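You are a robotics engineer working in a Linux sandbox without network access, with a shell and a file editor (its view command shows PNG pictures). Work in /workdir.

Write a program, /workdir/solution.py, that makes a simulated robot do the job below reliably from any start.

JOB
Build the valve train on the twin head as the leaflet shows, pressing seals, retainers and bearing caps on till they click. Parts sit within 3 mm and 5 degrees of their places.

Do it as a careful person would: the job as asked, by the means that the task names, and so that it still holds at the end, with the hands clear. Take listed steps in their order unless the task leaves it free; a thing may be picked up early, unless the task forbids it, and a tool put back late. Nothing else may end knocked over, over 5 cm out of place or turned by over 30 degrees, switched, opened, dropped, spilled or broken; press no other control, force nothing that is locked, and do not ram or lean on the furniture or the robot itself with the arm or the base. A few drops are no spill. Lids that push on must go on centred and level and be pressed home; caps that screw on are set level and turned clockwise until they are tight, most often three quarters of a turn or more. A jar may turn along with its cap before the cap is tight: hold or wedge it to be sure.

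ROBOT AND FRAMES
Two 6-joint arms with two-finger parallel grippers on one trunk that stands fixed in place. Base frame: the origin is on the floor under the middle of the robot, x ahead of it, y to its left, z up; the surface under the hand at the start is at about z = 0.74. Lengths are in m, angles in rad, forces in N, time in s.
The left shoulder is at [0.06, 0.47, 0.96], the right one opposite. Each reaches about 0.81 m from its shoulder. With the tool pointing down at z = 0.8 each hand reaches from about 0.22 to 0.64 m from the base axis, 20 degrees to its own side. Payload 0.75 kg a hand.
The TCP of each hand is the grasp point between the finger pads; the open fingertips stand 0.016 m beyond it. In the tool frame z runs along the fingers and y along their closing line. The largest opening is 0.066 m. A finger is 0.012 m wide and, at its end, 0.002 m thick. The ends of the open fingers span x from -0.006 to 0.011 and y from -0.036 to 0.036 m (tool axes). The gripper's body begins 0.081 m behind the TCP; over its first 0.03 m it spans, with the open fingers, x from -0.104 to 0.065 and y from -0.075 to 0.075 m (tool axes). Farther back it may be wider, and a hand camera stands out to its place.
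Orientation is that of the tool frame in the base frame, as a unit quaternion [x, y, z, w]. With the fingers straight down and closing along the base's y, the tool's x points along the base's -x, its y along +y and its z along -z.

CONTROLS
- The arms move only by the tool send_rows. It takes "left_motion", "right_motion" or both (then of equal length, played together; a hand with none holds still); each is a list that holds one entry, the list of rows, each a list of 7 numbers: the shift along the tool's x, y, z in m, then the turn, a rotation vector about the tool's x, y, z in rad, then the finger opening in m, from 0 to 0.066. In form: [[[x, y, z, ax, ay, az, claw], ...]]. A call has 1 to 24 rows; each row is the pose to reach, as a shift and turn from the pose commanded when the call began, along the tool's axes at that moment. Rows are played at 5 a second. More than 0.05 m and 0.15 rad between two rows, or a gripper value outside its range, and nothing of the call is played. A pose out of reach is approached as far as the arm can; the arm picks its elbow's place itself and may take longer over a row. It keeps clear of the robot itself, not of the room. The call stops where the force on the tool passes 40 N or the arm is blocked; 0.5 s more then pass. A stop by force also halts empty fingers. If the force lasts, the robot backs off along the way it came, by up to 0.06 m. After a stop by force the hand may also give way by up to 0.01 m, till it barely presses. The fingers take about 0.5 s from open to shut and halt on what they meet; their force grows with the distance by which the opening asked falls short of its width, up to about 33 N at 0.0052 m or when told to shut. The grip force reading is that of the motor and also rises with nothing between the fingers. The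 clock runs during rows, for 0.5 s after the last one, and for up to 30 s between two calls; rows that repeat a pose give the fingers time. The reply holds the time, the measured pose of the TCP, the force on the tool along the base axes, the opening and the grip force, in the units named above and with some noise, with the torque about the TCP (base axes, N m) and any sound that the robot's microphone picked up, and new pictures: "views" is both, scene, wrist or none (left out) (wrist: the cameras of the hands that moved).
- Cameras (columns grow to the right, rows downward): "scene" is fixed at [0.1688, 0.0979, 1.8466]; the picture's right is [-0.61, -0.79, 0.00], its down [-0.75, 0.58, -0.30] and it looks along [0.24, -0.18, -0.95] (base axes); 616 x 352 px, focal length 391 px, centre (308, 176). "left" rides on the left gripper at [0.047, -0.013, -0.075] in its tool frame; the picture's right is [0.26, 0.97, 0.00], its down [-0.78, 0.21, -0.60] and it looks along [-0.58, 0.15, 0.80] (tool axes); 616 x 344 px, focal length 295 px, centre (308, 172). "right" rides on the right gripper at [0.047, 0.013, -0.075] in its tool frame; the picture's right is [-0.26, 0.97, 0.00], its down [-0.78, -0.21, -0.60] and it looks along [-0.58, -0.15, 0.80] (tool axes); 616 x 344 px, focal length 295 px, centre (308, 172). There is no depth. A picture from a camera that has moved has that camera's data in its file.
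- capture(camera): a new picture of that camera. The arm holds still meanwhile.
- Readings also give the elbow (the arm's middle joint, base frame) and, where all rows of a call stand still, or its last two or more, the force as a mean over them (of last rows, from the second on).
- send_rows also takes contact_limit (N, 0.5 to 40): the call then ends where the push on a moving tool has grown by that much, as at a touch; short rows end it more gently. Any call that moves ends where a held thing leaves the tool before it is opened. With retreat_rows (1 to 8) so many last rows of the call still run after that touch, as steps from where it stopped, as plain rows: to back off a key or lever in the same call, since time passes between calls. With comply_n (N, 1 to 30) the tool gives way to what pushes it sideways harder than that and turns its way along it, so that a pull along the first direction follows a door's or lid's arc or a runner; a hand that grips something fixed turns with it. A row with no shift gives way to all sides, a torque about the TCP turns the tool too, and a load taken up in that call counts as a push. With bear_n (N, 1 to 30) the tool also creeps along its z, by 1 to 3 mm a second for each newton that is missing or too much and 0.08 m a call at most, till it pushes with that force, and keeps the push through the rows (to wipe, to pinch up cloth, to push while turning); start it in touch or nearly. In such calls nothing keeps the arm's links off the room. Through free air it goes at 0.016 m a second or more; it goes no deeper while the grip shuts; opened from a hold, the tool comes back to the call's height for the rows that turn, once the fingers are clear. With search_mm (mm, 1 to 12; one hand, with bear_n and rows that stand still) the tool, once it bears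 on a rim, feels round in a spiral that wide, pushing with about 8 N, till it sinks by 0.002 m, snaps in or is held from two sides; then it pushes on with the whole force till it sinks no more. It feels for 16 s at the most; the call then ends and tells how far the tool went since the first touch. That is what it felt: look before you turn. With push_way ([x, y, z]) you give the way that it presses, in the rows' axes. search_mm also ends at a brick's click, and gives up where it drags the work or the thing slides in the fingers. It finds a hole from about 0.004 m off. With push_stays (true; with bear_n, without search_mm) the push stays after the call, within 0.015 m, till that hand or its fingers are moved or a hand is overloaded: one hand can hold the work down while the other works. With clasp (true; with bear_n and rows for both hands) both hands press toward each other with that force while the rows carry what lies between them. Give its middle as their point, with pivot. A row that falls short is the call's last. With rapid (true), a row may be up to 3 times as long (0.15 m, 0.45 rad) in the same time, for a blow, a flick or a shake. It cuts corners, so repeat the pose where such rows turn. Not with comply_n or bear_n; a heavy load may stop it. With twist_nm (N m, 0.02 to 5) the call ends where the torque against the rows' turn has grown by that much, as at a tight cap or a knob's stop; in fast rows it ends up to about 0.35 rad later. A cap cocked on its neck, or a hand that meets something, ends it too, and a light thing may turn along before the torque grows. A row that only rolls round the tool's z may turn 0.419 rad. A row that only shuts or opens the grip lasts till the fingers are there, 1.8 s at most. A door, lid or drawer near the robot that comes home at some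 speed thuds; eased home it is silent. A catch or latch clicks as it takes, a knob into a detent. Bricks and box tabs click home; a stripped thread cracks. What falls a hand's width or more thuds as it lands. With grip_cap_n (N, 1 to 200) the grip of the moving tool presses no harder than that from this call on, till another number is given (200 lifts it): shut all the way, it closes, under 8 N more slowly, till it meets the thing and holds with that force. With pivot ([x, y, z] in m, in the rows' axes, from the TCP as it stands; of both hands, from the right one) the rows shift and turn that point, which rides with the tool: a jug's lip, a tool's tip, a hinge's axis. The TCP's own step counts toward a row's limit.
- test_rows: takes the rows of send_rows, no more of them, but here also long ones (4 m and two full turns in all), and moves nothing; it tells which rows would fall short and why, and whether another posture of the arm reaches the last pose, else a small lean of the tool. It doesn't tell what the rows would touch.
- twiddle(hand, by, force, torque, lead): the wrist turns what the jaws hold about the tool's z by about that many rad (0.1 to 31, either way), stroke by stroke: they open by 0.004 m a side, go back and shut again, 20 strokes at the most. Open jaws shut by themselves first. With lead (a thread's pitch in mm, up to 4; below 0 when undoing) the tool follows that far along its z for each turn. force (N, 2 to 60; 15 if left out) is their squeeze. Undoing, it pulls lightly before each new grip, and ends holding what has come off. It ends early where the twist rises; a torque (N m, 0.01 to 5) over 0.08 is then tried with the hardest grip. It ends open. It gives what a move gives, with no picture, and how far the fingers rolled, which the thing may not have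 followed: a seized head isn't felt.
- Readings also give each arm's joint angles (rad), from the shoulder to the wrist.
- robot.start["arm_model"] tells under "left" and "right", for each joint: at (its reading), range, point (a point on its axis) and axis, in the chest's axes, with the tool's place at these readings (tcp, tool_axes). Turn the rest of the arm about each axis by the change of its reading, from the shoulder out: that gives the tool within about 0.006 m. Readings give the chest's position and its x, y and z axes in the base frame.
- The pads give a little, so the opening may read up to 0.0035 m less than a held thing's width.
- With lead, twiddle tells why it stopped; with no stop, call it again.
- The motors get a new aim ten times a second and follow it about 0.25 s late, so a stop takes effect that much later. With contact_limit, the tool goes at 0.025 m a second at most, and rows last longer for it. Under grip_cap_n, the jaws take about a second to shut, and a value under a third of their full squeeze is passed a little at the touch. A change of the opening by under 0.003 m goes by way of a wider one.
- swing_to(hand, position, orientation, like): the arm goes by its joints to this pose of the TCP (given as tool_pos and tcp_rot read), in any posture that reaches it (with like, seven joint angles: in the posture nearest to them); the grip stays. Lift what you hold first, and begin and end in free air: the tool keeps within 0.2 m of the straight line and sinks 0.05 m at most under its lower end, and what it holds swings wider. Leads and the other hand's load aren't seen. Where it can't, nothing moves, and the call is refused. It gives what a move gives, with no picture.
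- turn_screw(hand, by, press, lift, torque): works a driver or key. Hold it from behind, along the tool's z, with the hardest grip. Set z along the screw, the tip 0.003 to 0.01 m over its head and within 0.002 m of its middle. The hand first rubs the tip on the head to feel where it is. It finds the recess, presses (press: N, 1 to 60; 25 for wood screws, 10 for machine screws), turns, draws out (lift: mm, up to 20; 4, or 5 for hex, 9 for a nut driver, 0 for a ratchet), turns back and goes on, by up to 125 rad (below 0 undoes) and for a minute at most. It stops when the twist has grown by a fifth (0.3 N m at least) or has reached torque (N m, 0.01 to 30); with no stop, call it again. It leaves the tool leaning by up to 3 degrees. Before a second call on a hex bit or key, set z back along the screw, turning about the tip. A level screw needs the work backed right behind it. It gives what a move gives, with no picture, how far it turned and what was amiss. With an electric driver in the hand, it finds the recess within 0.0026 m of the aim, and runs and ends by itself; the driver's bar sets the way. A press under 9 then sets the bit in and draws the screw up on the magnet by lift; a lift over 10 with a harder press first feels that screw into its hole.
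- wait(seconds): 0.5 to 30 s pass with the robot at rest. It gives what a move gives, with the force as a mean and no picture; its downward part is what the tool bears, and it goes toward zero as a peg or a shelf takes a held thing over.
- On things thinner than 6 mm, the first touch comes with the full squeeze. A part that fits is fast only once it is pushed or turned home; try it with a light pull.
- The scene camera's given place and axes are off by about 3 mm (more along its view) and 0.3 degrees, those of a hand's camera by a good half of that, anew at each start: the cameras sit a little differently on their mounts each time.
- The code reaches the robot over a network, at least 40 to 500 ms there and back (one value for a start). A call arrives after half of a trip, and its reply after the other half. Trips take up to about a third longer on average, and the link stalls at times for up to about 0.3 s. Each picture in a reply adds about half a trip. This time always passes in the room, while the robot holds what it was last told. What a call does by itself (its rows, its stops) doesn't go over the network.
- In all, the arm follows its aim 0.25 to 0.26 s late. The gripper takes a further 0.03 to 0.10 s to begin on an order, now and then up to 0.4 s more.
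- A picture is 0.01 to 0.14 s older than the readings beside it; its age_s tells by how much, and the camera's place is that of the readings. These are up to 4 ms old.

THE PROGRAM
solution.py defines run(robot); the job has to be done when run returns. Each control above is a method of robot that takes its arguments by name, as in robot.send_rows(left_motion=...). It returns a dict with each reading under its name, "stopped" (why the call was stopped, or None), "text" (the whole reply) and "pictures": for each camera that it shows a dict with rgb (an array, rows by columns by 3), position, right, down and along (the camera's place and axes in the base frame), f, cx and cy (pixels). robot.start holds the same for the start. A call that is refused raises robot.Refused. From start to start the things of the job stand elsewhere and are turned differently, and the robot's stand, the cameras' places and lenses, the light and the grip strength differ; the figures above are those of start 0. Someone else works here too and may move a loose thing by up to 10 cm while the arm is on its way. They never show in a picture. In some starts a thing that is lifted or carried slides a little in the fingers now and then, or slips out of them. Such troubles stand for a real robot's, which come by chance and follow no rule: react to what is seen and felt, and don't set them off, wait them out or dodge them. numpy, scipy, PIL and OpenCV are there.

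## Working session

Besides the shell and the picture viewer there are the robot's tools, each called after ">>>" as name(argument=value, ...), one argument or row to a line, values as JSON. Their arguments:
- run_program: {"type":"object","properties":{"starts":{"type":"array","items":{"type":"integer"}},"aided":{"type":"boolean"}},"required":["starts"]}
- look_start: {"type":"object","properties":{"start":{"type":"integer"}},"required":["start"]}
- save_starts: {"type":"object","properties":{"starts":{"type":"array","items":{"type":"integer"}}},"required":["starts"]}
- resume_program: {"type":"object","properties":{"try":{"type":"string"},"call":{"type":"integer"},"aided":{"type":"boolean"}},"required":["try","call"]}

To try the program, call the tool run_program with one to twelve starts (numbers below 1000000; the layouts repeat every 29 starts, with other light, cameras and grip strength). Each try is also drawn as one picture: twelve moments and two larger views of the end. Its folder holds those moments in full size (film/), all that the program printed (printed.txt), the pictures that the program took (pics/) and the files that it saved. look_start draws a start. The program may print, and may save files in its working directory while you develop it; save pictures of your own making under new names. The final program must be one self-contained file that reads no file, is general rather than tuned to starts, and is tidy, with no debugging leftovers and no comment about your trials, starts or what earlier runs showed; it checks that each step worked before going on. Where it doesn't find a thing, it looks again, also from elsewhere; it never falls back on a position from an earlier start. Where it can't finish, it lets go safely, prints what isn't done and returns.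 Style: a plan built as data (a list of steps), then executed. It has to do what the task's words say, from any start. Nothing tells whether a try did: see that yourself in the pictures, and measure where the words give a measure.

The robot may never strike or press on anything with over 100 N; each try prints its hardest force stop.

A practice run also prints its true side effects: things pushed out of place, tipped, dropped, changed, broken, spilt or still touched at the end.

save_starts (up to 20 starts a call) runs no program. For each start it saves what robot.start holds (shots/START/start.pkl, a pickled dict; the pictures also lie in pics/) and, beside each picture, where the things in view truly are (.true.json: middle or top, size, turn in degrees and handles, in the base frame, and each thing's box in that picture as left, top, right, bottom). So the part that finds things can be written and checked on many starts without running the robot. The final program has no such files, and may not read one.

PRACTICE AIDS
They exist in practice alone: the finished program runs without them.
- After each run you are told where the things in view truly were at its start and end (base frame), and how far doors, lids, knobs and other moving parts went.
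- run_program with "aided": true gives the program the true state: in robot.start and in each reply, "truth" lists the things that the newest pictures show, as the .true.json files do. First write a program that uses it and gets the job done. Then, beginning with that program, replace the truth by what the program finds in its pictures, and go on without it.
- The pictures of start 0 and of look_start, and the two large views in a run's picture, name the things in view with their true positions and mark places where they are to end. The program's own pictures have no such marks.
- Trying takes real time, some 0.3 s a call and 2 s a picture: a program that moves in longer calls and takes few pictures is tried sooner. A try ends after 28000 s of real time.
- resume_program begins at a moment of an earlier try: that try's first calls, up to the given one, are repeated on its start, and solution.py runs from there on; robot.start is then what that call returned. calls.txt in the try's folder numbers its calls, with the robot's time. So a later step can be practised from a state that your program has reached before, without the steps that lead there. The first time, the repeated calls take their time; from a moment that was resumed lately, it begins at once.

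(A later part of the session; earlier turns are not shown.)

```bash
cd /workdir; ls; wc -l src/*; cat mk.sh; cat src/a_base.py src/c_things.py
```

```text
dev
mk.sh
mkx.sh
old
pics
runs
shots
solution.py
src
start0
v
   108 src/a_base.py
   365 src/b_edges.py
    49 src/b_hand.py
   257 src/c_things.py
   235 src/d_arm.py
   293 src/e_space.py
    82 src/f_head.py
    97 src/g_world.py
   301 src/h_find.py
   195 src/i_place.py
   339 src/j_carry.py
    59 src/k_plan.py
  2380 total
#!/bin/sh
cd /workdir
if [ "$1" = final ]; then cat src/*.py | grep -v '^ *\(note\|mark\)(' > solution.py
else cat src/*.py dev/x3.py $1 > solution.py; echo 'run=spied(run)' >> solution.py; fi
python -c "import solution"; date
import copy
import itertools
import math
import re
from collections import namedtuple
from contextlib import suppress
from functools import cached_property

import cv2
import numpy as np
from scipy.optimize import least_squares, linear_sum_assignment
from scipy.spatial.transform import Rotation

cv2.setNumThreads(1)
MM = 1e-3
DEG = math.pi / 180
EX, EY, EZ = np.eye(3)
HANDS = ("left", "right")


class Mishap(Exception):
    """Something did not go as planned."""


class Astray(Mishap):
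    """A part is not where it was taken to be."""


# ---------------------------------------------------------------- geometry

def turn(vector):
    return cv2.Rodrigues(np.asarray(vector, float).reshape(3, 1))[0]


def turn_of(matrix):
    return Rotation.from_matrix(matrix).as_rotvec()


def about_z(angle):
    c, s = math.cos(angle), math.sin(angle)
    return np.array([[c, -s, 0], [s, c, 0], [0, 0, 1.0]])


def about_y(angle):
    c, s = math.cos(angle), math.sin(angle)
    return np.array([[c, 0, s], [0, 1, 0], [-s, 0, c]])


def norm(vector):
    return float(np.linalg.norm(vector))


def unit(vector):
    return np.asarray(vector, float) / (np.linalg.norm(vector, axis=-1, keepdims=True) + 1e-12)


def wrap(angle):
    return (angle + math.pi) % (2 * math.pi) - math.pi


def turn_between(a, b):
    """The shortest turn that takes the direction a to the direction b."""
    axis = np.cross(a, b)
    if norm(axis) < 1e-9:
        axis = np.cross(a, EX if abs(a[0]) < 0.9 else EY) * 1e-9
    return turn(axis / norm(axis) * math.atan2(norm(axis), np.dot(a, b)))


def angle_between(a, b):
    return math.atan2(norm(np.cross(a, b)), np.dot(a, b))


class Pose:
    """A place and a turn; a @ b chains poses, a(points) maps points."""

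    def __init__(self, p=(0, 0, 0), r=None):
        self.p = np.array(p, float)
        self.r = np.eye(3) if r is None else np.array(r, float)

    def __matmul__(self, other):
        return Pose(self.p + self.r @ other.p, self.r @ other.r)

    def __call__(self, points):
        return np.asarray(points) @ self.r.T + self.p

    @property
    def inv(self):
        return Pose(-self.p @ self.r, self.r.T)

    @property
    def yaw(self):
        return math.atan2(self.r[1, 0], self.r[0, 0])

    def shifted(self, shift):
        return Pose(self.p + shift, self.r)

    def nudged(self, step, pivot=None):
        """Shifted by step[:3] and turned by step[3:] about the pivot, in outer axes."""
        pivot = self.p if pivot is None else pivot
        r = turn(step[3:])
        return Pose(pivot + r @ (self.p - pivot) + step[:3], r @ self.r)

    def step_from(self, other):
        return np.r_[self.p - other.p, turn_of(self.r @ other.r.T)]


def level(x, y, z, yaw=0.0):
    return Pose((x, y, z), about_z(yaw))


# ---------------------------------------------------------------- the things of the job (sizes in mm)

TABLE = 0.74
STEMS = (-63, -21, 21, 63)
STEM_TIP = 106.5
DOWEL_TOP = 90.7
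HOUSING_FOOT = 81.5
HOUSING_TOP = HOUSING_FOOT + 21
TOWER_TOP = 42.2
AXLE = HOUSING_FOOT + TOWER_TOP


def head_shape():
    """Its x points to the sprocket's end, and z up from the table."""
    shape = Shape(2.5)
    shape.box(-134.7, 134.7, -59.6, 59.6, 0.2, 12, "tb")
    shape.box(-112.9, 112.9, -41.9, 41.9, 12, 58.2, "tu")
    shape.box(-110, 110, -39.25, 39.25, 12, 62, "t")
    shape.rectangle(59.7, 110.2, -56.8, -47.1, 12)
    for end in (1, -1):
        shape.box(end * 86.4, end * 109.4, -25.3, 25.3, 62, 81.4, "tu")
        shape.rod((end * 98, 0, 81.4), (end * 98, 0, DOWEL_TOP - 2), 3.7, "sa")
        shape.ring((end * 98, 0, DOWEL_TOP), 2.5)
        for side in (1, -1):
            shape.ring((end * 126, side * 51, 12.2), 5.5)
    shape.spacing = 1.5
    for x in STEMS:
        shape.rod((x, 0, 73.5), (x, 0, STEM_TIP), 2.65, "sb")
        shape.rod((x, 0, 63.3), (x, 0, 73.5), 4.5, "sab")
        shape.rod((x, 0, 62), (x, 0, 63.3), 9, "b")
    return shape


def seal_shape():
    shape = Shape(0.8)
    shape.rod((0, 0, 0.2), (0, 0, 9), 7, "sa")
    shape.rod((0, 0, 9.5), (0, 0, 13), 6.4, "sab")
    shape.ring((0, 0, 13), 3)
    shape.ring((0, 0, 0), 5.7)
    return shape


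def spring_shape():
    shape = Shape(1.5)
    shape.rod((0, 0, 0.7), (0, 0, 35.3), 11.5, "sab")
    return shape


def wire_shape():
    """A spring, coil by coil."""
    shape, turns = Shape(9), np.linspace(0, 6, 73)
    heights = np.interp(turns, (0, 0.63, 5.37, 6), (1.45, 1.6, 34.4, 34.55))
    points = np.c_[10.6 * np.cos(2 * math.pi * turns), 10.6 * np.sin(2 * math.pi * turns), heights]
        shape.rod(a, b, 1.22)
    return shape


def retainer_shape():
    shape = Shape(1.0)
    shape.rod((0, 0, 3.5), (0, 0, 11), 12, "sab")
    shape.rod((0, 0, 0), (0, 0, 3.5), 8, "")
    shape.ring((0, 0, 11), 5.2)
    return shape


def tappet_shape():
    shape = Shape(1.2)
    shape.rod((0, 0, 0.6), (0, 0, 23), 15, "sa")
    shape.rod((0, 0, 23), (0, 0, 24), 14.3, "b")
    return shape


def housing_shape():
    shape = Shape(2.0)
    shape.box(-110.5, 110.5, -25.4, 25.4, 0, 21, "tbu")
    for x in STEMS:
        shape.bore(x, 15.75, 0, 21)
    for end in (1, -1):
        shape.box(end * 88.5, end * 107.5, -25.4, 25.4, 21, 32)
        for side in (1, -1):
            shape.box(end * 88.5, end * 107.5, side * 10.1, side * 25.4, 21, TOWER_TOP, "t")
            shape.rod((end * 98.2, side * 18, TOWER_TOP), (end * 98.2, side * 18, 48.5), 2.5, "sb")
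            for x in (88.5, 107.5):
                shape.line((end * x, side * 25.4, 21), (end * x, side * 25.4, TOWER_TOP))
    return shape


def camshaft_shape():
    """Its x runs along the shaft to the sprocket, from midway between the journals."""
    shape = Shape(1.5)

    def piece(x0, x1, radius, edges):
        shape.rod((x0, 0, 0), (x1, 0, 0), radius, edges)

    breaks = [-83.8] + [x + side * 6 for x in STEMS for side in (-1, 1)] + [83.8]
    for x0, x1 in zip(breaks[::2], breaks[1::2]):
        piece(x0, x1, 7.6, "sab")
    for x in STEMS:
        piece(x - 6, x + 6, 12, "")
    for end in (1, -1):
        piece(end * 84, end * 86, 12.2, "a")
        piece(end * 86, end * 108.2, 9.8, "sb")
    piece(108.2, 115, 7.6, "s")
    piece(115, 120.5, 20, "sab")
    return shape


def cap_shape():
    """Its x runs along the camshaft."""
    shape = Shape(1.2)
    shape.box(-8.55, 8.55, -24.65, 24.65, 16.7, 18, "t")
    shape.box(-9.9, 9.9, -25, 25, 0, 16.7)
    for side in (1, -1):
        shape.ring((0, side * 18, 18), 3.5)
        shape.ring((side * 9.9, 0, -1), 10.1, (EY, EZ), (20, 160))
        shape.line((-9.9, side * 25, 0.3), (9.9, side * 25, 0.3))
        for end in (1, -1):
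            shape.line((end * 9.9, side * 10, 0.3), (end * 9.9, side * 25, 0.3))
            shape.line((end * 9.9, side * 25, 0), (end * 9.9, side * 25, 16.7))
    return shape


def rest_shape():
    shape = Shape()
    shape.box(-110, 110, -22, 22, 0, 6, "t")
    for end in (1, -1):
        shape.box(end * 91, end * 105, -19, 19, 6, 19)
        for side in (1, -1):
            shape.box(end * 91, end * 105, side * 11, side * 19, 6, 31)
    return shape


def board_shape():
    shape = Shape(3.0)
    shape.box(-125, 125, -135, 135, 0, 6, "t")
    return shape


def leaflet_shape():
    """Its sheet leans back along x, from the front edge of its base."""
    shape = Shape(4.0)
    shape.box(-97, 97, -210, 210, 0, 1, "t")
    for z in range(0, 265, 15):
        shape.box(0.73 * z - 97, 97, -210, 210, z, z + 15)
    return shape


def seal_skin():
    """Where a seal is green, and where it is not."""
    green, other = Shape(), Shape()
    green.rod((0, 0, 9.2), (0, 0, 13), 6.4)
    green.rod((0, 0, 3), (0, 0, 9.2), 5.7)
    other.rod((0, 0, 0), (0, 0, 9.1), 7)
    green.bore(0, 2.8, 9, 13)
    other.bore(0, 5.7, 0, 3)
    return green, other


def camshaft_skin():
    """Where the camshaft is black, and where it is not."""
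    dark, other = Shape(), Shape()
    dark.rod((-110, 0, 0), (115, 0, 0), 7.6)
    dark.rod((115, 0, 0), (120.5, 0, 0), 20)
    for x0, x1, radius in [(x - 6, x + 6, 12) for x in STEMS] + [(-108, -84, 10), (84, 108, 10)]:
        other.rod((x0, 0, 0), (x1, 0, 0), radius)
    return dark, other


class Looks:
    """How a thing shows: its shape, its colour and where it has it, and the height (mm) of its clearest outline."""

    def __init__(self, shape, colour, edges, rim, skin=None, symmetry=0):
        self.shape, self.colour, self.edges, self.rim = shape, colour, edges, rim * MM
        self.skin = skin or (shape, Shape())
        self.round = not symmetry
        self.spins = np.arange(symmetry or 24) * 2 * math.pi / (symmetry or 24)
        low, high = shape.bounds
        self.middle, self.size = (low + high) / 2, high - low
        self.large = self.size.max() > 0.1


class Kind(Looks):
    """A kind of part: how it looks, where the fingertips take it, and its seats on the head.

    On the way down to a seat its foot passes three heights: below entry it may touch something, below gate the fit
    is close, below home it is past every ledge. The fingertips must stay above the height floor.
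    From close by it is fitted with the shape and paint of detail, starting from each of some poses that look alike.
    """

    def __init__(self, name, looks, widths, tips, seats, entry, gate, home, floor, click=False, detail=None, alike=()):
        super().__init__(*looks)
        self.name, self.widths, self.click, self.alike = name, widths, click, alike
        self.detail = Looks(*detail) if detail else self
        self.tips = np.array(tips) * MM
        self.seats = [Pose(np.array(seat) * MM) for seat in seats]
        self.entry, self.gate, self.home, self.floor = (np.array([entry, gate, home, floor]) - seats[0][2]) * MM

    def width(self, azimuth):
        """How wide it is for fingers that lean toward this azimuth of its own frame."""
        return MM * (self.widths if self.round else self.widths[round(azimuth / DEG) % 360])


def on_stems(z):
    return [(x, 0, z) for x in STEMS]


HEAD = head_shape()
BOARD = Looks(board_shape(), white, plain, 6, None, 2)
REST = Looks(rest_shape(), grey, plain, 6, None, 2)
LEAFLET = Looks(leaflet_shape(), grey, plain, 1, None, 2)
SEAL = Kind("stem seal", (seal_shape(), rubber, rubber_edges, 12, seal_skin()), 14, (0, 0, 2.5), on_stems(65),
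            entry=STEM_TIP, gate=STEM_TIP, home=71, floor=63.5, click=True)
SPRING = Kind("valve spring", (spring_shape(), coil, coil_edges, 18), 23.6, (0, 0, 21), on_stems(62),
              entry=STEM_TIP, gate=78, home=70, floor=63.5,
              detail=(wire_shape(), coil, wire_edges, 18), alike=[level(0, 0, 0, i * math.pi / 3) for i in range(6)])
RETAINER = Kind("spring retainer", (retainer_shape(), black, lightened, 11), 24, (0, 0, 4.3), on_stems(95),
                entry=STEM_TIP, gate=STEM_TIP, home=102, floor=97.5, click=True)
HOUSING = Kind("cam housing", (housing_shape(), grey, plain, 21, None, 2), {0: 52, 180: 52}, (0, 0, 5), [(0, 0, HOUSING_FOOT)],
               entry=STEM_TIP, gate=DOWEL_TOP, home=HOUSING_FOOT + 4, floor=63.5)
TAPPET = Kind("tappet", (tappet_shape(), metal, plain, 24), 30, (0, 0, 14.5), on_stems(86),
              entry=STEM_TIP, gate=HOUSING_TOP, home=97, floor=HOUSING_TOP + 1)
CAMSHAFT = Kind("camshaft", (camshaft_shape(), black, lightened, 0, camshaft_skin(), 1), {0: 16, 180: 16}, (5, 0, -4.5),
                [(0, 0, AXLE)], entry=AXLE + 14, gate=AXLE + 12, home=AXLE + 4, floor=111,
                alike=[level(x * MM, 0, 0) for x in (0, -5, 5, -10, 10, -15, 15)])
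CAP = Kind("bearing cap", (cap_shape(), metal, plain, 18, None, 2), {0: 52, 90: 20, 180: 52, 270: 20}, (0, 0, 5),
           [(end * 98.2, 0, AXLE) for end in (1, -1)],
           entry=AXLE + 8, gate=AXLE + 6.3, home=AXLE + 4.5, floor=AXLE, click=True)


class Part:
    """A loose part, where it was last seen."""

    def __init__(self, kind, pose, score=1.0):
        self.kind, self.pose, self.score = kind, pose, score

    @property
    def middle(self):
        return self.pose(self.kind.middle)

    @property
    def lean(self):
        return angle_between(self.pose.r[:, 2], EZ)

    def like(self, other):
        """Of the poses that the part's symmetry makes the same, the one nearest to the other."""
        kind, pose = self.kind, self.pose
        if kind is SPRING and pose.r[:, 2] @ other.r[:, 2] < 0:
            pose = pose @ END_FOR_END
        if kind.round:
            return Pose(pose.p, turn_between(other.r[:, 2], pose.r[:, 2]) @ other.r)
        return max((pose @ level(0, 0, 0, spin) for spin in kind.spins), key=lambda p: p.r[:, 0] @ other.r[:, 0])


END_FOR_END = Pose(2 * SPRING.middle, about_y(math.pi))
```

```bash
cd /workdir; cat src/d_arm.py src/e_space.py
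```

```text
# ---------------------------------------------------------------- the arms

UPPER_ARM, ELBOW_OFFSET, FOREARM, WRIST = 0.3058, 0.1956, 0.3002, 0.1997
SHOULDERS = {"left": np.array([0.06, 0.47, 0.96]), "right": np.array([0.06, -0.47, 0.96])}
DOWN = np.diag([-1.0, 1, -1])
LOWEST = np.array([-2.9, -0.75, 0.55, -2.3, 0.22, -2.95])
HIGHEST = np.array([2.9, 1.205, 3.0, 2.3, 2.12, 2.95])
# The least turn of each joint that is worth taking up its friction for.
TAKE_UP = np.array([1, 2.5, 2.5, 2, 2, 2]) * 1e-3
# How far off each of the three shifts and three turns may stay in a careful step.
SLACK = np.r_[np.array([0.25, 0.25, 0.8]) * MM, np.array([1, 1, 2]) * DEG]
# How far off the readings may be: joint zeros, bending under weight, the shoulder's place, the camera's aim.
ERROR_SPREAD = np.r_[np.array([1.5, 0.6, 0.8, 3, 2.5, 2.5, 0.5, 0.5, 0.5]) * DEG, [1.0 * MM] * 3, [0.15 * DEG] * 3]


def forward(hand, q):
    """The tool's pose for the angles of waist, shoulder, elbow, forearm roll, wrist and tool roll."""
    waist = about_z(q[0])
    forearm = waist @ about_y(q[1] + q[2])
    tool = forearm @ about_z(q[3]) @ about_y(q[4]) @ about_z(q[5])
    elbow = SHOULDERS[hand] + UPPER_ARM * (waist @ about_y(q[1] + ELBOW_OFFSET))[:, 2]
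    return Pose(elbow + FOREARM * forearm[:, 2] + WRIST * tool[:, 2], tool)


def inverse(hand, pose):
    x, y, z = pose.p - WRIST * pose.r[:, 2] - SHOULDERS[hand]
    waist, out = math.atan2(y, x), math.hypot(x, y)
    bend = math.acos(max(-1, min(1, (out ** 2 + z ** 2 - UPPER_ARM ** 2 - FOREARM ** 2) / (2 * UPPER_ARM * FOREARM))))
    upper = math.atan2(out, z) - math.atan2(FOREARM * math.sin(bend), UPPER_ARM + FOREARM * math.cos(bend))
    m = (about_z(waist) @ about_y(upper + bend)).T @ pose.r
    return np.array([waist, upper - ELBOW_OFFSET, bend + ELBOW_OFFSET, math.atan2(m[1, 2], m[0, 2]),
                     math.acos(max(-1, min(1, m[2, 2]))), math.atan2(m[2, 1], -m[2, 0])])


def joint_errors(q, errors):
    upper, fore = math.sin(q[1] + ELBOW_OFFSET), math.sin(q[1] + q[2])
    loads = np.array([0, (upper + fore) / 2 - 0.8, fore - 0.9, 0, math.sin(q[1] + q[2] + q[4] * math.cos(q[3])), 0])
    return errors[:6] + loads * errors[[6, 6, 7, 7, 8, 8]]


def true_pose(hand, q, errors):
    pose = forward(hand, q + joint_errors(q, errors))
    return Pose(pose.p + errors[9:12], pose.r @ turn(errors[12:]))


def dead_band(q):
    """How far below and above a joint's angle its aim may lie without moving it, by weight and friction."""
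    out = UPPER_ARM * math.sin(q[1] + ELBOW_OFFSET) + FOREARM * math.sin(q[1] + q[2])
    middle = np.array([0, 7.5 - 60 * out, -7, 0, -2, 0]) * 1e-3
    half = np.array([2.4, 31 * max(out, 0.1), 5, 3, 4, 3]) * 1e-3
    return np.array([middle - half, middle + half])


def jacobian(hand, q, point):
    """The shift of a point of the tool, and the tool's turn, for a turn of each joint."""
    here = forward(hand, q) @ Pose(point)
    return np.array([(forward(hand, q + step) @ Pose(point)).step_from(here) for step in np.eye(6) * 1e-4]).T / 1e-4


def leaning(azimuth, tilt):
    """The tool's turn when it points down and its tips lean out toward the azimuth."""
    return about_z(azimuth) @ about_y(-tilt) @ DOWN


class Arm:
    """One arm: what it reads, what it was last told, and how its readings err."""

    def __init__(self, robot, hand):
        self.robot, self.hand = robot, hand
        self.errors = np.zeros(len(ERROR_SPREAD))
        self.mount = find_mount(robot.start, hand)
        self.mat = MAT_COLOUR
        self.claw = OPEN
        self.clicked = False
        self.read(robot.start)
        self.aim, self.adrift = self.q, True

    def read(self, reply):
        self.reply = reply
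        self.q = inverse(self.hand, tool_pose(reply, self.hand))
        self.gap, self.force = reply[self.hand + "_finger_gap"], np.array(reply[self.hand + "_wrist_force"])
        for sound in re.findall("snap|click|pop", " ".join(re.findall("heard:.*", reply["text"]))):
            self.clicked = sound != "pop"

    @property
    def pose(self):
        return self.pose_at(self.q)

    def pose_at(self, q):
        return true_pose(self.hand, q, self.errors)

    def joints_for(self, pose):
        q = inverse(self.hand, Pose(pose.p - self.errors[9:12], pose.r @ turn(-self.errors[12:])))
        return q - joint_errors(q - self.errors[:6], self.errors)

    def miss(self, goal, point):
        """How far a point of the tool is from where the goal has it."""
        return goal(point) - self.pose(point)

    def anchor(self):
        """In free air: gives the arm an aim that is known exactly, after the robot chose one of its own."""
        if self.adrift:
            aim = self.q + dead_band(self.q).mean(0)
            pose = forward(self.hand, aim)
            with suppress(self.robot.Refused):
                self.played(aim, self.robot.swing_to(
                    hand=self.hand, position=pose.p.tolist(), orientation=Rotation.from_matrix(pose.r).as_quat().tolist(),
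                    like=list(self.reply[self.hand + "_joint angles"])))
                self.adrift = bool(self.reply["stopped"])

    def aims_for(self, path, careful=False):
        """The aims that lead the joints along the path. careful: takes up the friction slowly, as it is now."""
        aims, last, play = [], self.q, self.aim - self.q
        for q in path:
            low, high = dead_band(q)
            if careful:
                low, high = np.minimum(low, play), np.maximum(high, play)
            play = np.clip(play + (high - low) * (q - last) / TAKE_UP * (0.4 if careful else 1), low, high)
            aims.append(q + play)
            last = q
        return aims

    def paced(self, aims):
        """The aims, with more of them between those that lie too far apart for one row."""
        done, ahead = [self.aim], list(aims)
        while ahead:
            step = forward(self.hand, ahead[0]).step_from(forward(self.hand, done[-1]))
            if norm(step[:3]) > 0.049 or norm(step[3:]) > 0.147:
                ahead.insert(0, (done[-1] + ahead[0]) / 2)
            else:
                done.append(ahead.pop(0))
        return done[1:] or done

    def rows_for(self, aims):
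        back = forward(self.hand, self.aim).inv
        steps = [back @ forward(self.hand, aim) for aim in aims]
        return [[[*step.p.tolist(), *turn_of(step.r).tolist(), float(self.claw)] for step in steps]]

    def played(self, aim, reply, own_way=False):
        """Books a call's outcome. Where the robot chose its own way, its aim is guessed from the readings."""
        self.read(reply)
        if reply["stopped"]:
            self.aim, self.adrift = self.q, True
        elif own_way or "out of reach" in reply["text"]:
            self.aim, self.adrift = self.q + dead_band(self.q)[1], True
        else:
            self.aim = aim

    def play(self, aims, rest=0, look=False, **options):
        """Plays aims, then rests so many rows. Returns why it stopped, if it did."""
        return play_together({self: aims}, rest, look, **options)

    def run(self, path, rest=0, look=False, **options):
        return self.play(self.aims_for(path), rest, look, **options)

    def look(self, anew=False):
        """The hand camera's picture: that of the last reply, if it has one."""
        if anew or self.hand not in (self.reply.get("pictures") or {}):
            self.play([], look=True)
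        view = View(self.reply["pictures"][self.hand])
        view.arm, view.q, view.pose = self, self.q, self.pose @ self.mount
        cover_fingers(view, self.mount, self.gap)
        view.balance(self.mat)
        self.mat = view.mat
        return view

    def grip(self, claw, **options):
        self.claw = min(max(claw, 0), OPEN)
        return self.play([], rest=1, **options)

    def straight(self, goal, step=0.025):
        """Joint angles along the straight way to the goal."""
        start = self.pose
        way = goal.step_from(start)
        count = math.ceil(max(norm(way[:3]) / step, norm(way[3:]) / 0.1, 0.1))
        return [self.joints_for(start.nudged(way * (i + 1) / count)) for i in range(count)]

    def sweep(self, start, end):
        """Joint angles evenly from start to end, as few as the rows allow."""
        places = [forward(self.hand, start + (end - start) * i / 6) for i in range(7)]
        steps = [b.step_from(a) for a, b in zip(places, places[1:])]
        count = math.ceil(6 * max(max(norm(s[:3]) / 0.042, norm(s[3:]) / 0.13, 0.01) for s in steps))
        return [start + (end - start) * (i + 1) / count for i in range(count)]

    def steer(self, goal, point, slack=SLACK):
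        """One careful step of a point of the tool toward the goal. The shoulder, which has much friction, only sinks."""
        miss = (goal @ Pose(point)).step_from(self.pose @ Pose(point)) * (0.8, 0.8, 1, 0.8, 0.8, 0.8)
        levers = jacobian(self.hand, self.q, point) / slack[:, None]
        for shoulder in (0.01, 1e-5):
            ease = np.diag(1 / np.array([0.01, shoulder, 0.01, 0.006, 0.012, 0.015]))
            step = np.linalg.lstsq(np.vstack([levers, ease]), np.r_[miss / slack, np.zeros(6)], rcond=None)[0]
            if step[1] > 0:
                break
        return self.play(self.aims_for([self.q + step], careful=True), rest=2)

    def settle(self, goal, point):
        """Steers a point of the tool down to the goal. Returns how far it stays above."""
        for _ in range(4):
            miss = self.miss(goal, point)
            if norm(miss[:2]) > 1.3 * MM or miss[2] < -1 * MM:
                self.steer(goal, point)
        return -self.miss(goal, point)[2]

    def push(self, point, depth):
        """Aims so much deeper that a point of the tool presses harder straight down."""
        lever = -jacobian(self.hand, self.q, point)[2]
        return self.play([self.aim + lever * depth / (lever @ lever)])

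    def ease(self):
        """Takes back what the arm presses with, without moving it."""
        return self.play([self.q + dead_band(self.q).mean(0)])


def play_together(aims, rest=0, look=False, **options):
    """Plays each arm's aims in the same calls. Returns why they stopped, if they did."""
    ahead = {arm: arm.paced(way) for arm, way in aims.items()}
    ahead = {arm: way + way[-1:] * rest for arm, way in ahead.items()}
    robot = next(iter(aims)).robot
    while any(ahead.values()):
        ahead = {arm: arm.paced(way) for arm, way in ahead.items()}
        count = min(max(map(len, ahead.values())), 24)
        chunks = {arm: (way + way[-1:] * count)[:count] for arm, way in ahead.items()}
        ahead = {arm: way[count:] for arm, way in ahead.items()}
        rows = {arm.hand + "_motion": arm.rows_for(chunk) for arm, chunk in chunks.items()}
        try:
            reply = robot.send_rows(**rows, **options, **({"views": "wrist"} if look and not any(ahead.values()) else {}))
        except robot.Refused as refusal:
            raise Mishap(f"a move was refused ({refusal})") from refusal
        for arm, chunk in chunks.items():
            arm.played(chunk[-1], reply, "bear_n" in options)
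        if reply["stopped"] or "robot's body" in reply["text"]:
            return reply["stopped"] or "the robot is in the way"
    return None


# ---------------------------------------------------------------- room for the hand, and ways to grip

PAD = np.array([3.5 * MM, 0, TIP - 4 * MM])


def finger_points():
    """Points on a finger's skin, y counted outward from its half of the opening."""
    points = []
    for back in (0, 3, 6, 10, 14, 19, 25, 32, 40, 50, 62, 74):
        far, near = -1.4 - 0.36 * back, 8.35 + 0.2 * back + min(max(back - 45, 0) * 0.6, 9)
        inner, outer = 0.1 * back, min(2 + 0.44 * back, 30)
        points += [(x, y, 16.3 - back) for x in np.linspace(far, near, 3 + back // 20) for y in (inner, outer)]
    return np.array(points)


FINGER = finger_points()
# The gripper's rail, its edges, the mount behind it and the wrist as balls: x, y, z and radius in the tool frame.
BODY = MM * np.array([(0, y, -96, 15) for y in range(-60, 61, 20)]
                     + [(x, y, -86, 5) for x in (-13, 13) for y in range(-70, 71, 14)]
                     + [(x, y, -100, 5) for x in (-13, 17) for y in (-70, 70)]
                     + [(-45, 0, -118, 20), (-86, 0, -116, 25), (0, 0, -135, 36), (0, 0, -185, 40)]
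                     + [(x, y, -103 + 0.45 * (x + 82), 6) for x in (-97, -68) for y in (-15, 15)])
CAMERA = {"left": MM * np.array([(53, -14, -84, 12), (33, -12, -87, 6)]),
          "right": MM * np.array([(53, 14, -84, 12), (33, 12, -87, 6)])}
NO_WAY = math.inf
UPRIGHT = 55 * DEG
HEADINGS = np.arange(16) * math.pi / 8


def both_fingers(gap):
    return np.vstack([on_finger(FINGER, side, gap) for side in (1, -1)]) * MM


def clearance(points, radii, bodies):
    """The least room between the bodies and each set of balls (sets, balls, 3)."""
    flat = points.reshape(-1, 3)
    room = np.full(len(flat), 0.06)
    radii = np.broadcast_to(radii, points.shape[:2]).ravel()
    for shape, pose in bodies:
        local, (low, high) = pose.inv(flat), shape.bounds
        near = np.maximum(low - local, local - high).max(1) < radii + 0.03
        if near.any():
            room[near] = np.minimum(room[near], shape.distance(local[near]) - radii[near])
    return room.reshape(points.shape[:2]).min(1)


def body_room(arm, tools, bodies):
    body = np.vstack([BODY, CAMERA[arm.hand]])
    balls = np.array([tool(body[:, :3]) for tool in tools])
    return np.minimum(clearance(balls, body[:, 3], bodies), (balls[..., 2] - body[:, 3]).min(1) - TABLE - 3 * MM)


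def finger_room(tools, gap, bodies):
    fingers = both_fingers(gap)
    points = np.array([tool(fingers) for tool in tools])
    return np.minimum(clearance(points, 0, bodies), 3 * (points[..., 2].min(1) - TABLE) + 10 * MM)


def crowding(room, least, ample):
    """A cost that is nothing with ample room and endless with less than the least."""
    return np.where(room < least, NO_WAY, 3 * np.clip((ample - room) / (ample - least), 0, 1) ** 2)


def strain(arm, tool):
    """How awkward a pose is for the arm."""
    q = arm.joints_for(tool)
    if (q < LOWEST).any() or (q > HIGHEST).any():
        return NO_WAY
    excess = np.array([(0.85 - q[2]) / 0.3, (0.6 - q[4]) / 0.3, (q[2] - 2.4) / 0.3, (q[4] - 1.85) / 0.25,
                       (abs(q[3]) - 1) / 0.8, (abs(q[5]) - 2.2) / 0.6])
    return (np.maximum(excess, 0) ** 2).sum() + 0.3 * abs(q[3]) + 0.15 * abs(q[5])


def reach_costs(arm, tools, gap, bodies, rise=0.05, cramped=False):
    """What it costs to have the tool at each pose, and to come down to it from so far above."""
    margin = -1 * MM if cramped else 1 * MM
    costs = np.array([strain(arm, tool) for tool in tools])
    usable = [i for i in np.flatnonzero(costs < NO_WAY) if strain(arm, tools[i].shifted(rise * EZ)) < NO_WAY]
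    result = np.full(len(tools), NO_WAY)
    if usable:
        chosen = [tools[i] for i in usable]
        result[usable] = (costs[usable] + crowding(finger_room(chosen, gap, bodies), margin, 7 * MM)
                          + crowding(body_room(arm, chosen, bodies), 2 * margin + 3 * MM, 20 * MM))
    return result


def lowest_tip(tool):
    """The lower of the fingertips' two corners, in the tool's frame."""
    return min(np.array([FAR_TIP, NEAR_TIP]) * MM, key=lambda corner: tool(corner)[2])


def over_table(tool, gap, floor=TABLE):
    """The tool's pose, raised as far as its fingertips need to clear the floor."""
    lowest = tool(lowest_tip(tool))[2] - abs(tool.r[2, 1]) * (gap / 2 + 2 * MM)
    return tool.shifted(max(floor + 1 * MM - lowest, 0) * EZ)


class Grip:
    """How a part is held: the fingers lean by tilt toward an azimuth of the part's frame.

    In a cramped place they open less, and may come at a slant to the side; the part lines up as they close.
    """

    def __init__(self, kind, azimuth, tilt, slant=0.0, cramped=False):
        self.azimuth, self.tilt, self.cramped = azimuth, wrap(tilt), cramped
        self.width = kind.width(azimuth)
        self.opening = min(self.width + (9 if cramped else 14) * MM, OPEN)
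        self.parting = min(self.width + 6 * MM, OPEN)
        tool = Pose(r=leaning(azimuth, tilt)) @ Pose(-PAD)
        upright = abs(self.tilt) < UPRIGHT
        self.tool = tool.shifted(kind.tips - tool(lowest_tip(tool))[2] * EZ if upright else kind.middle)
        slanted = self.tool.nudged(np.r_[0, 0, 0, about_z(azimuth) @ EX * slant], self.tool(PAD))
        self.approach = slanted.shifted(-abs(slant) * self.width / 4 * EZ * upright)

    def grasp(self, pose):
        """The tool's pose for taking a part that has this pose."""
        return over_table(pose @ self.approach, self.opening)


class Move:
    """One carry of a part by one arm, to a seat or (seat None) to a spot on the table."""

    def __init__(self, cost=NO_WAY, arm=None, part=None, grip=None, source=None, target=None, seat=None):
        self.cost, self.arm, self.part, self.grip = cost, arm, part, grip
        self.source, self.target, self.seat = source, target, seat


def by_cost(moves):
    return min(moves, key=lambda move: move.cost, default=Move())


def resting(kind, x, y, heading, lean=0.0, floor=TABLE):
    """The pose of a part with its middle over (x, y) that just touches the floor."""
    r = about_z(heading) @ about_y(lean)
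    half = kind.size / 2
    return Pose(np.array([x, y, floor + abs(r[2, 2]) * half[2] + abs(r[2, 0]) * half[0]]) - r @ kind.middle, r)


class Planner:
    """Chooses arms, grips and stops on the table for the world as it stands."""

    TILTS = np.array([-37, -25, -12, 4, 13, 20, 26, 32, 40, 48]) * DEG
    DETOUR = 7.0

    def __init__(self, arms, world):
        self.arms, self.world = arms, world
        self.known = {}

    def cheapest(self, arm, poses, grip, gap, bodies):
        """Of the poses of a part so gripped, the easiest for the arm. Shuns what has failed before."""
        if norm((poses[0].p - SHOULDERS[arm.hand])[:2]) > 0.80:
            return NO_WAY, None
        tools = [grip.grasp(pose) for pose in poses]
        costs = reach_costs(arm, tools, gap, bodies, cramped=grip.cramped)
        for failed in self.world.failed_grips:
            if norm(failed(PAD) - tools[0](PAD)) < 0.02:
                costs += [4 * math.exp(-(norm(tool.step_from(failed)[3:]) / (25 * DEG)) ** 2) for tool in tools]
        return costs.min(), poses[costs.argmin()]

    def grips(self, part, cramped):
        """The grips that suit the way a part lies, each with the poses of the part that it may start from."""
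        kind = part.kind
        spins = np.arange(72) * 5 * DEG if cramped and kind.round else kind.spins
        spun = [part.pose @ level(0, 0, 0, spin) for spin in spins]
        sides = (0,) if kind.round else [a * DEG for a in kind.widths if a < 180 or len(kind.spins) == 1]
        if part.lean < UPRIGHT:
            ways = [(side, tilt, spun) for side in sides for tilt in self.TILTS[not cramped:]]
        elif part.lean > 150 * DEG:
            ways = [(side, math.pi + tilt * DEG, spun) for side in sides for tilt in (-40, -32, 35, 45)]
        else:
            ways = []
            for pose, side in itertools.product([part.pose] + [part.pose @ END_FOR_END] * (kind is SPRING), (1, -1)):
                axis = pose.r[:, 2]
                lean = side * angle_between(axis, EZ)
                source = Pose(pose.p, about_z(math.atan2(side * axis[1], side * axis[0])) @ about_y(lean))
                ways += [(0, lean + tilt * DEG, [source]) for tilt in (-42, -35, -27, -12, 4, 18, 32, 40, 47)]
        slants = np.array([-20, -14, -7, 0, 7, 14, 20]) * DEG if cramped and not kind.large else [0]
        return [(Grip(kind, side, tilt, slant, cramped), poses) for side, tilt, poses in ways for slant in slants]

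    def pickups(self, part, original=None, cramped=False):
        bodies = self.world.obstacles(without=original or part)
        moves, aloft = [], Pose((0, 0, 2))
        for arm, (grip, poses) in itertools.product(self.arms, self.grips(part, cramped)):
            if body_room(arm, [aloft @ grip.tool], [(part.kind.shape, aloft)])[0] > 5 * MM:
                cost, source = self.cheapest(arm, poses, grip, grip.opening, bodies)
                if cost < NO_WAY:
                    moves.append(Move(cost + 4 * abs(grip.grasp(source).r[2, 1]), arm, part, grip, source))
        return moves

    def seating(self, pickup, seat):
        arm, grip, kind = pickup.arm, pickup.grip, pickup.part.kind
        if not 0 <= grip.tilt < UPRIGHT or grip.azimuth % math.pi:
            return Move()
        key = (arm, seat, grip.azimuth, grip.tilt)
            poses = [self.world.head @ seat @ level(0, 0, 0, spin) for spin in kind.spins]
            short = max(kind.floor + 2 * MM - kind.tips[2], 0) * EZ
            cost, pose = self.cheapest(arm, [pose.shifted(short) for pose in poses], grip, grip.parting,
                                       self.world.obstacles(without=pickup.part))
            self.known[key] = cost, pose and pose.shifted(-short)
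        cost, target = self.known[key]
        cost += pickup.cost + (grip.tilt / (22 * DEG)) ** 4
        return Move(cost, arm, pickup.part, grip, pickup.source, target, seat)

    def onward(self, part, original, seats):
        """What it would still cost to seat a part from where it is to be put down."""
        pickups = self.pickups(part, original)
        if part.lean < UPRIGHT:
            return by_cost(self.seating(pickup, seat) for pickup in pickups for seat in seats).cost
        return 20 + min((p.cost for p in pickups if abs(p.grip.tilt) < UPRIGHT), default=NO_WAY)

    @staticmethod
    def setdown(grip):
        """The lean at which a part so held can be let go, and the lean at which it then comes to rest."""
        rest = 0 if abs(grip.tilt) < 66 * DEG else math.copysign(math.pi / 2, grip.tilt)
        return grip.tilt - np.clip(grip.tilt - rest, -42 * DEG, 48 * DEG), rest

    def staging(self, part, seats, away_from=None):
        """The best carry to a free spot on the table from which the part is nearer to being seated."""
        kind, best = part.kind, Move()
        bodies = self.world.obstacles(without=part)
        pickups = self.pickups(part) or self.pickups(part, cramped=True)
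        pickups = sorted(pickups, key=lambda move: move.cost + 2 * min(abs(move.grip.tilt), 1.4) ** 2)[:5]
        spots, onward = self.world.free_spots(part, away_from), {}
        for (rank, (x, y, headings)), pickup in itertools.product(enumerate(spots), pickups):
            if rank >= 9 and best.cost < self.DETOUR + 2:
                break
            lean, rest = self.setdown(pickup.grip)
            poses = [resting(kind, x, y, heading, lean) for heading in headings]
            tools = [over_table(pose @ pickup.grip.tool, 0) for pose in poses]
            costs = pickup.cost + reach_costs(pickup.arm, tools, pickup.grip.opening, bodies)
            costs += 20 * abs(lean - rest) + abs(pickup.grip.tilt - lean)
            for i in np.argsort(costs)[:1 if kind.round and not rest else 6]:
                if costs[i] + (20 if rest else 0) < best.cost:
                    key = (x, y, rest, headings[i] if rest or not kind.round else 0)
                    if key not in onward:
                        onward[key] = self.onward(Part(kind, resting(kind, x, y, key[3], rest)), part, seats) if seats else 0
                    if costs[i] + onward[key] < best.cost:
                        best = Move(costs[i] + onward[key], pickup.arm, part, pickup.grip, pickup.source, poses[i])
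        return best

    def clearing(self, part, seats):
        """A carry that takes the nearest neighbour out of a part's way, if it is its neighbours that hinder."""
        def gap(other):
            return other.kind.shape.distance(other.pose.inv(part.middle[None]))[0]

        neighbours = sorted((other for other in self.world.parts if other is not part and gap(other) < 0.1), key=gap)
        cleared = copy.copy(self.world)
        cleared.parts = [other for other in cleared.parts if other not in neighbours]
        if neighbours and Planner(self.arms, cleared).easiest([part], seats).cost < NO_WAY:
            for other in neighbours:
                move = self.staging(other, [], away_from=part)
                if move.cost < NO_WAY:
                    return move
        return Move()

    def rescue(self, kind):
        """A carry that fetches a part from where it would be walled in once the seats of this kind are filled."""
        world, later = self.world, copy.copy(self.world)
        later.parts = []
        later.seated = world.seated + [(kind, seat) for seat in world.free_seats(kind)]
        for part in world.parts:
            if HEAD.distance(world.head.inv(part.middle[None]))[0] < 0.1 and not Planner(self.arms, later).pickups(part):
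                seats = world.free_seats(part.kind)
                move = self.easiest([part], seats) if part.kind is kind else self.staging(part, seats)
                if move.cost < NO_WAY:
                    return move
        return Move()

    def easiest(self, parts, seats):
        """Shares the parts out over the seats, and returns the easiest carry that this calls for."""
        table = [[by_cost(self.seating(pickup, seat) for pickup in pickups) for seat in seats]
                 for pickups in map(self.pickups, parts)]
        costs = np.array([[min(move.cost, self.DETOUR) - 3 * self.world.belief(part) for move in row] for part, row in zip(parts, table)])
        for i, j in sorted(zip(*linear_sum_assignment(costs)), key=lambda pair: costs[pair]):
            move = table[i][j]
            if move.cost >= self.DETOUR:
                staged = self.staging(parts[i], [seats[j]])
                move = staged if staged.cost + 3 < move.cost else move
            if move.cost < NO_WAY:
                return move
        return Move()

    def next_move(self, kind):
        parts, seats = self.world.loose(kind), self.world.free_seats(kind)
        for way in (lambda: self.rescue(kind), lambda: self.easiest(parts, seats),
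                    lambda: by_cost(self.clearing(part, seats) for part in parts)):
            move = way()
            if move.cost < NO_WAY:
                return move
        return None
```

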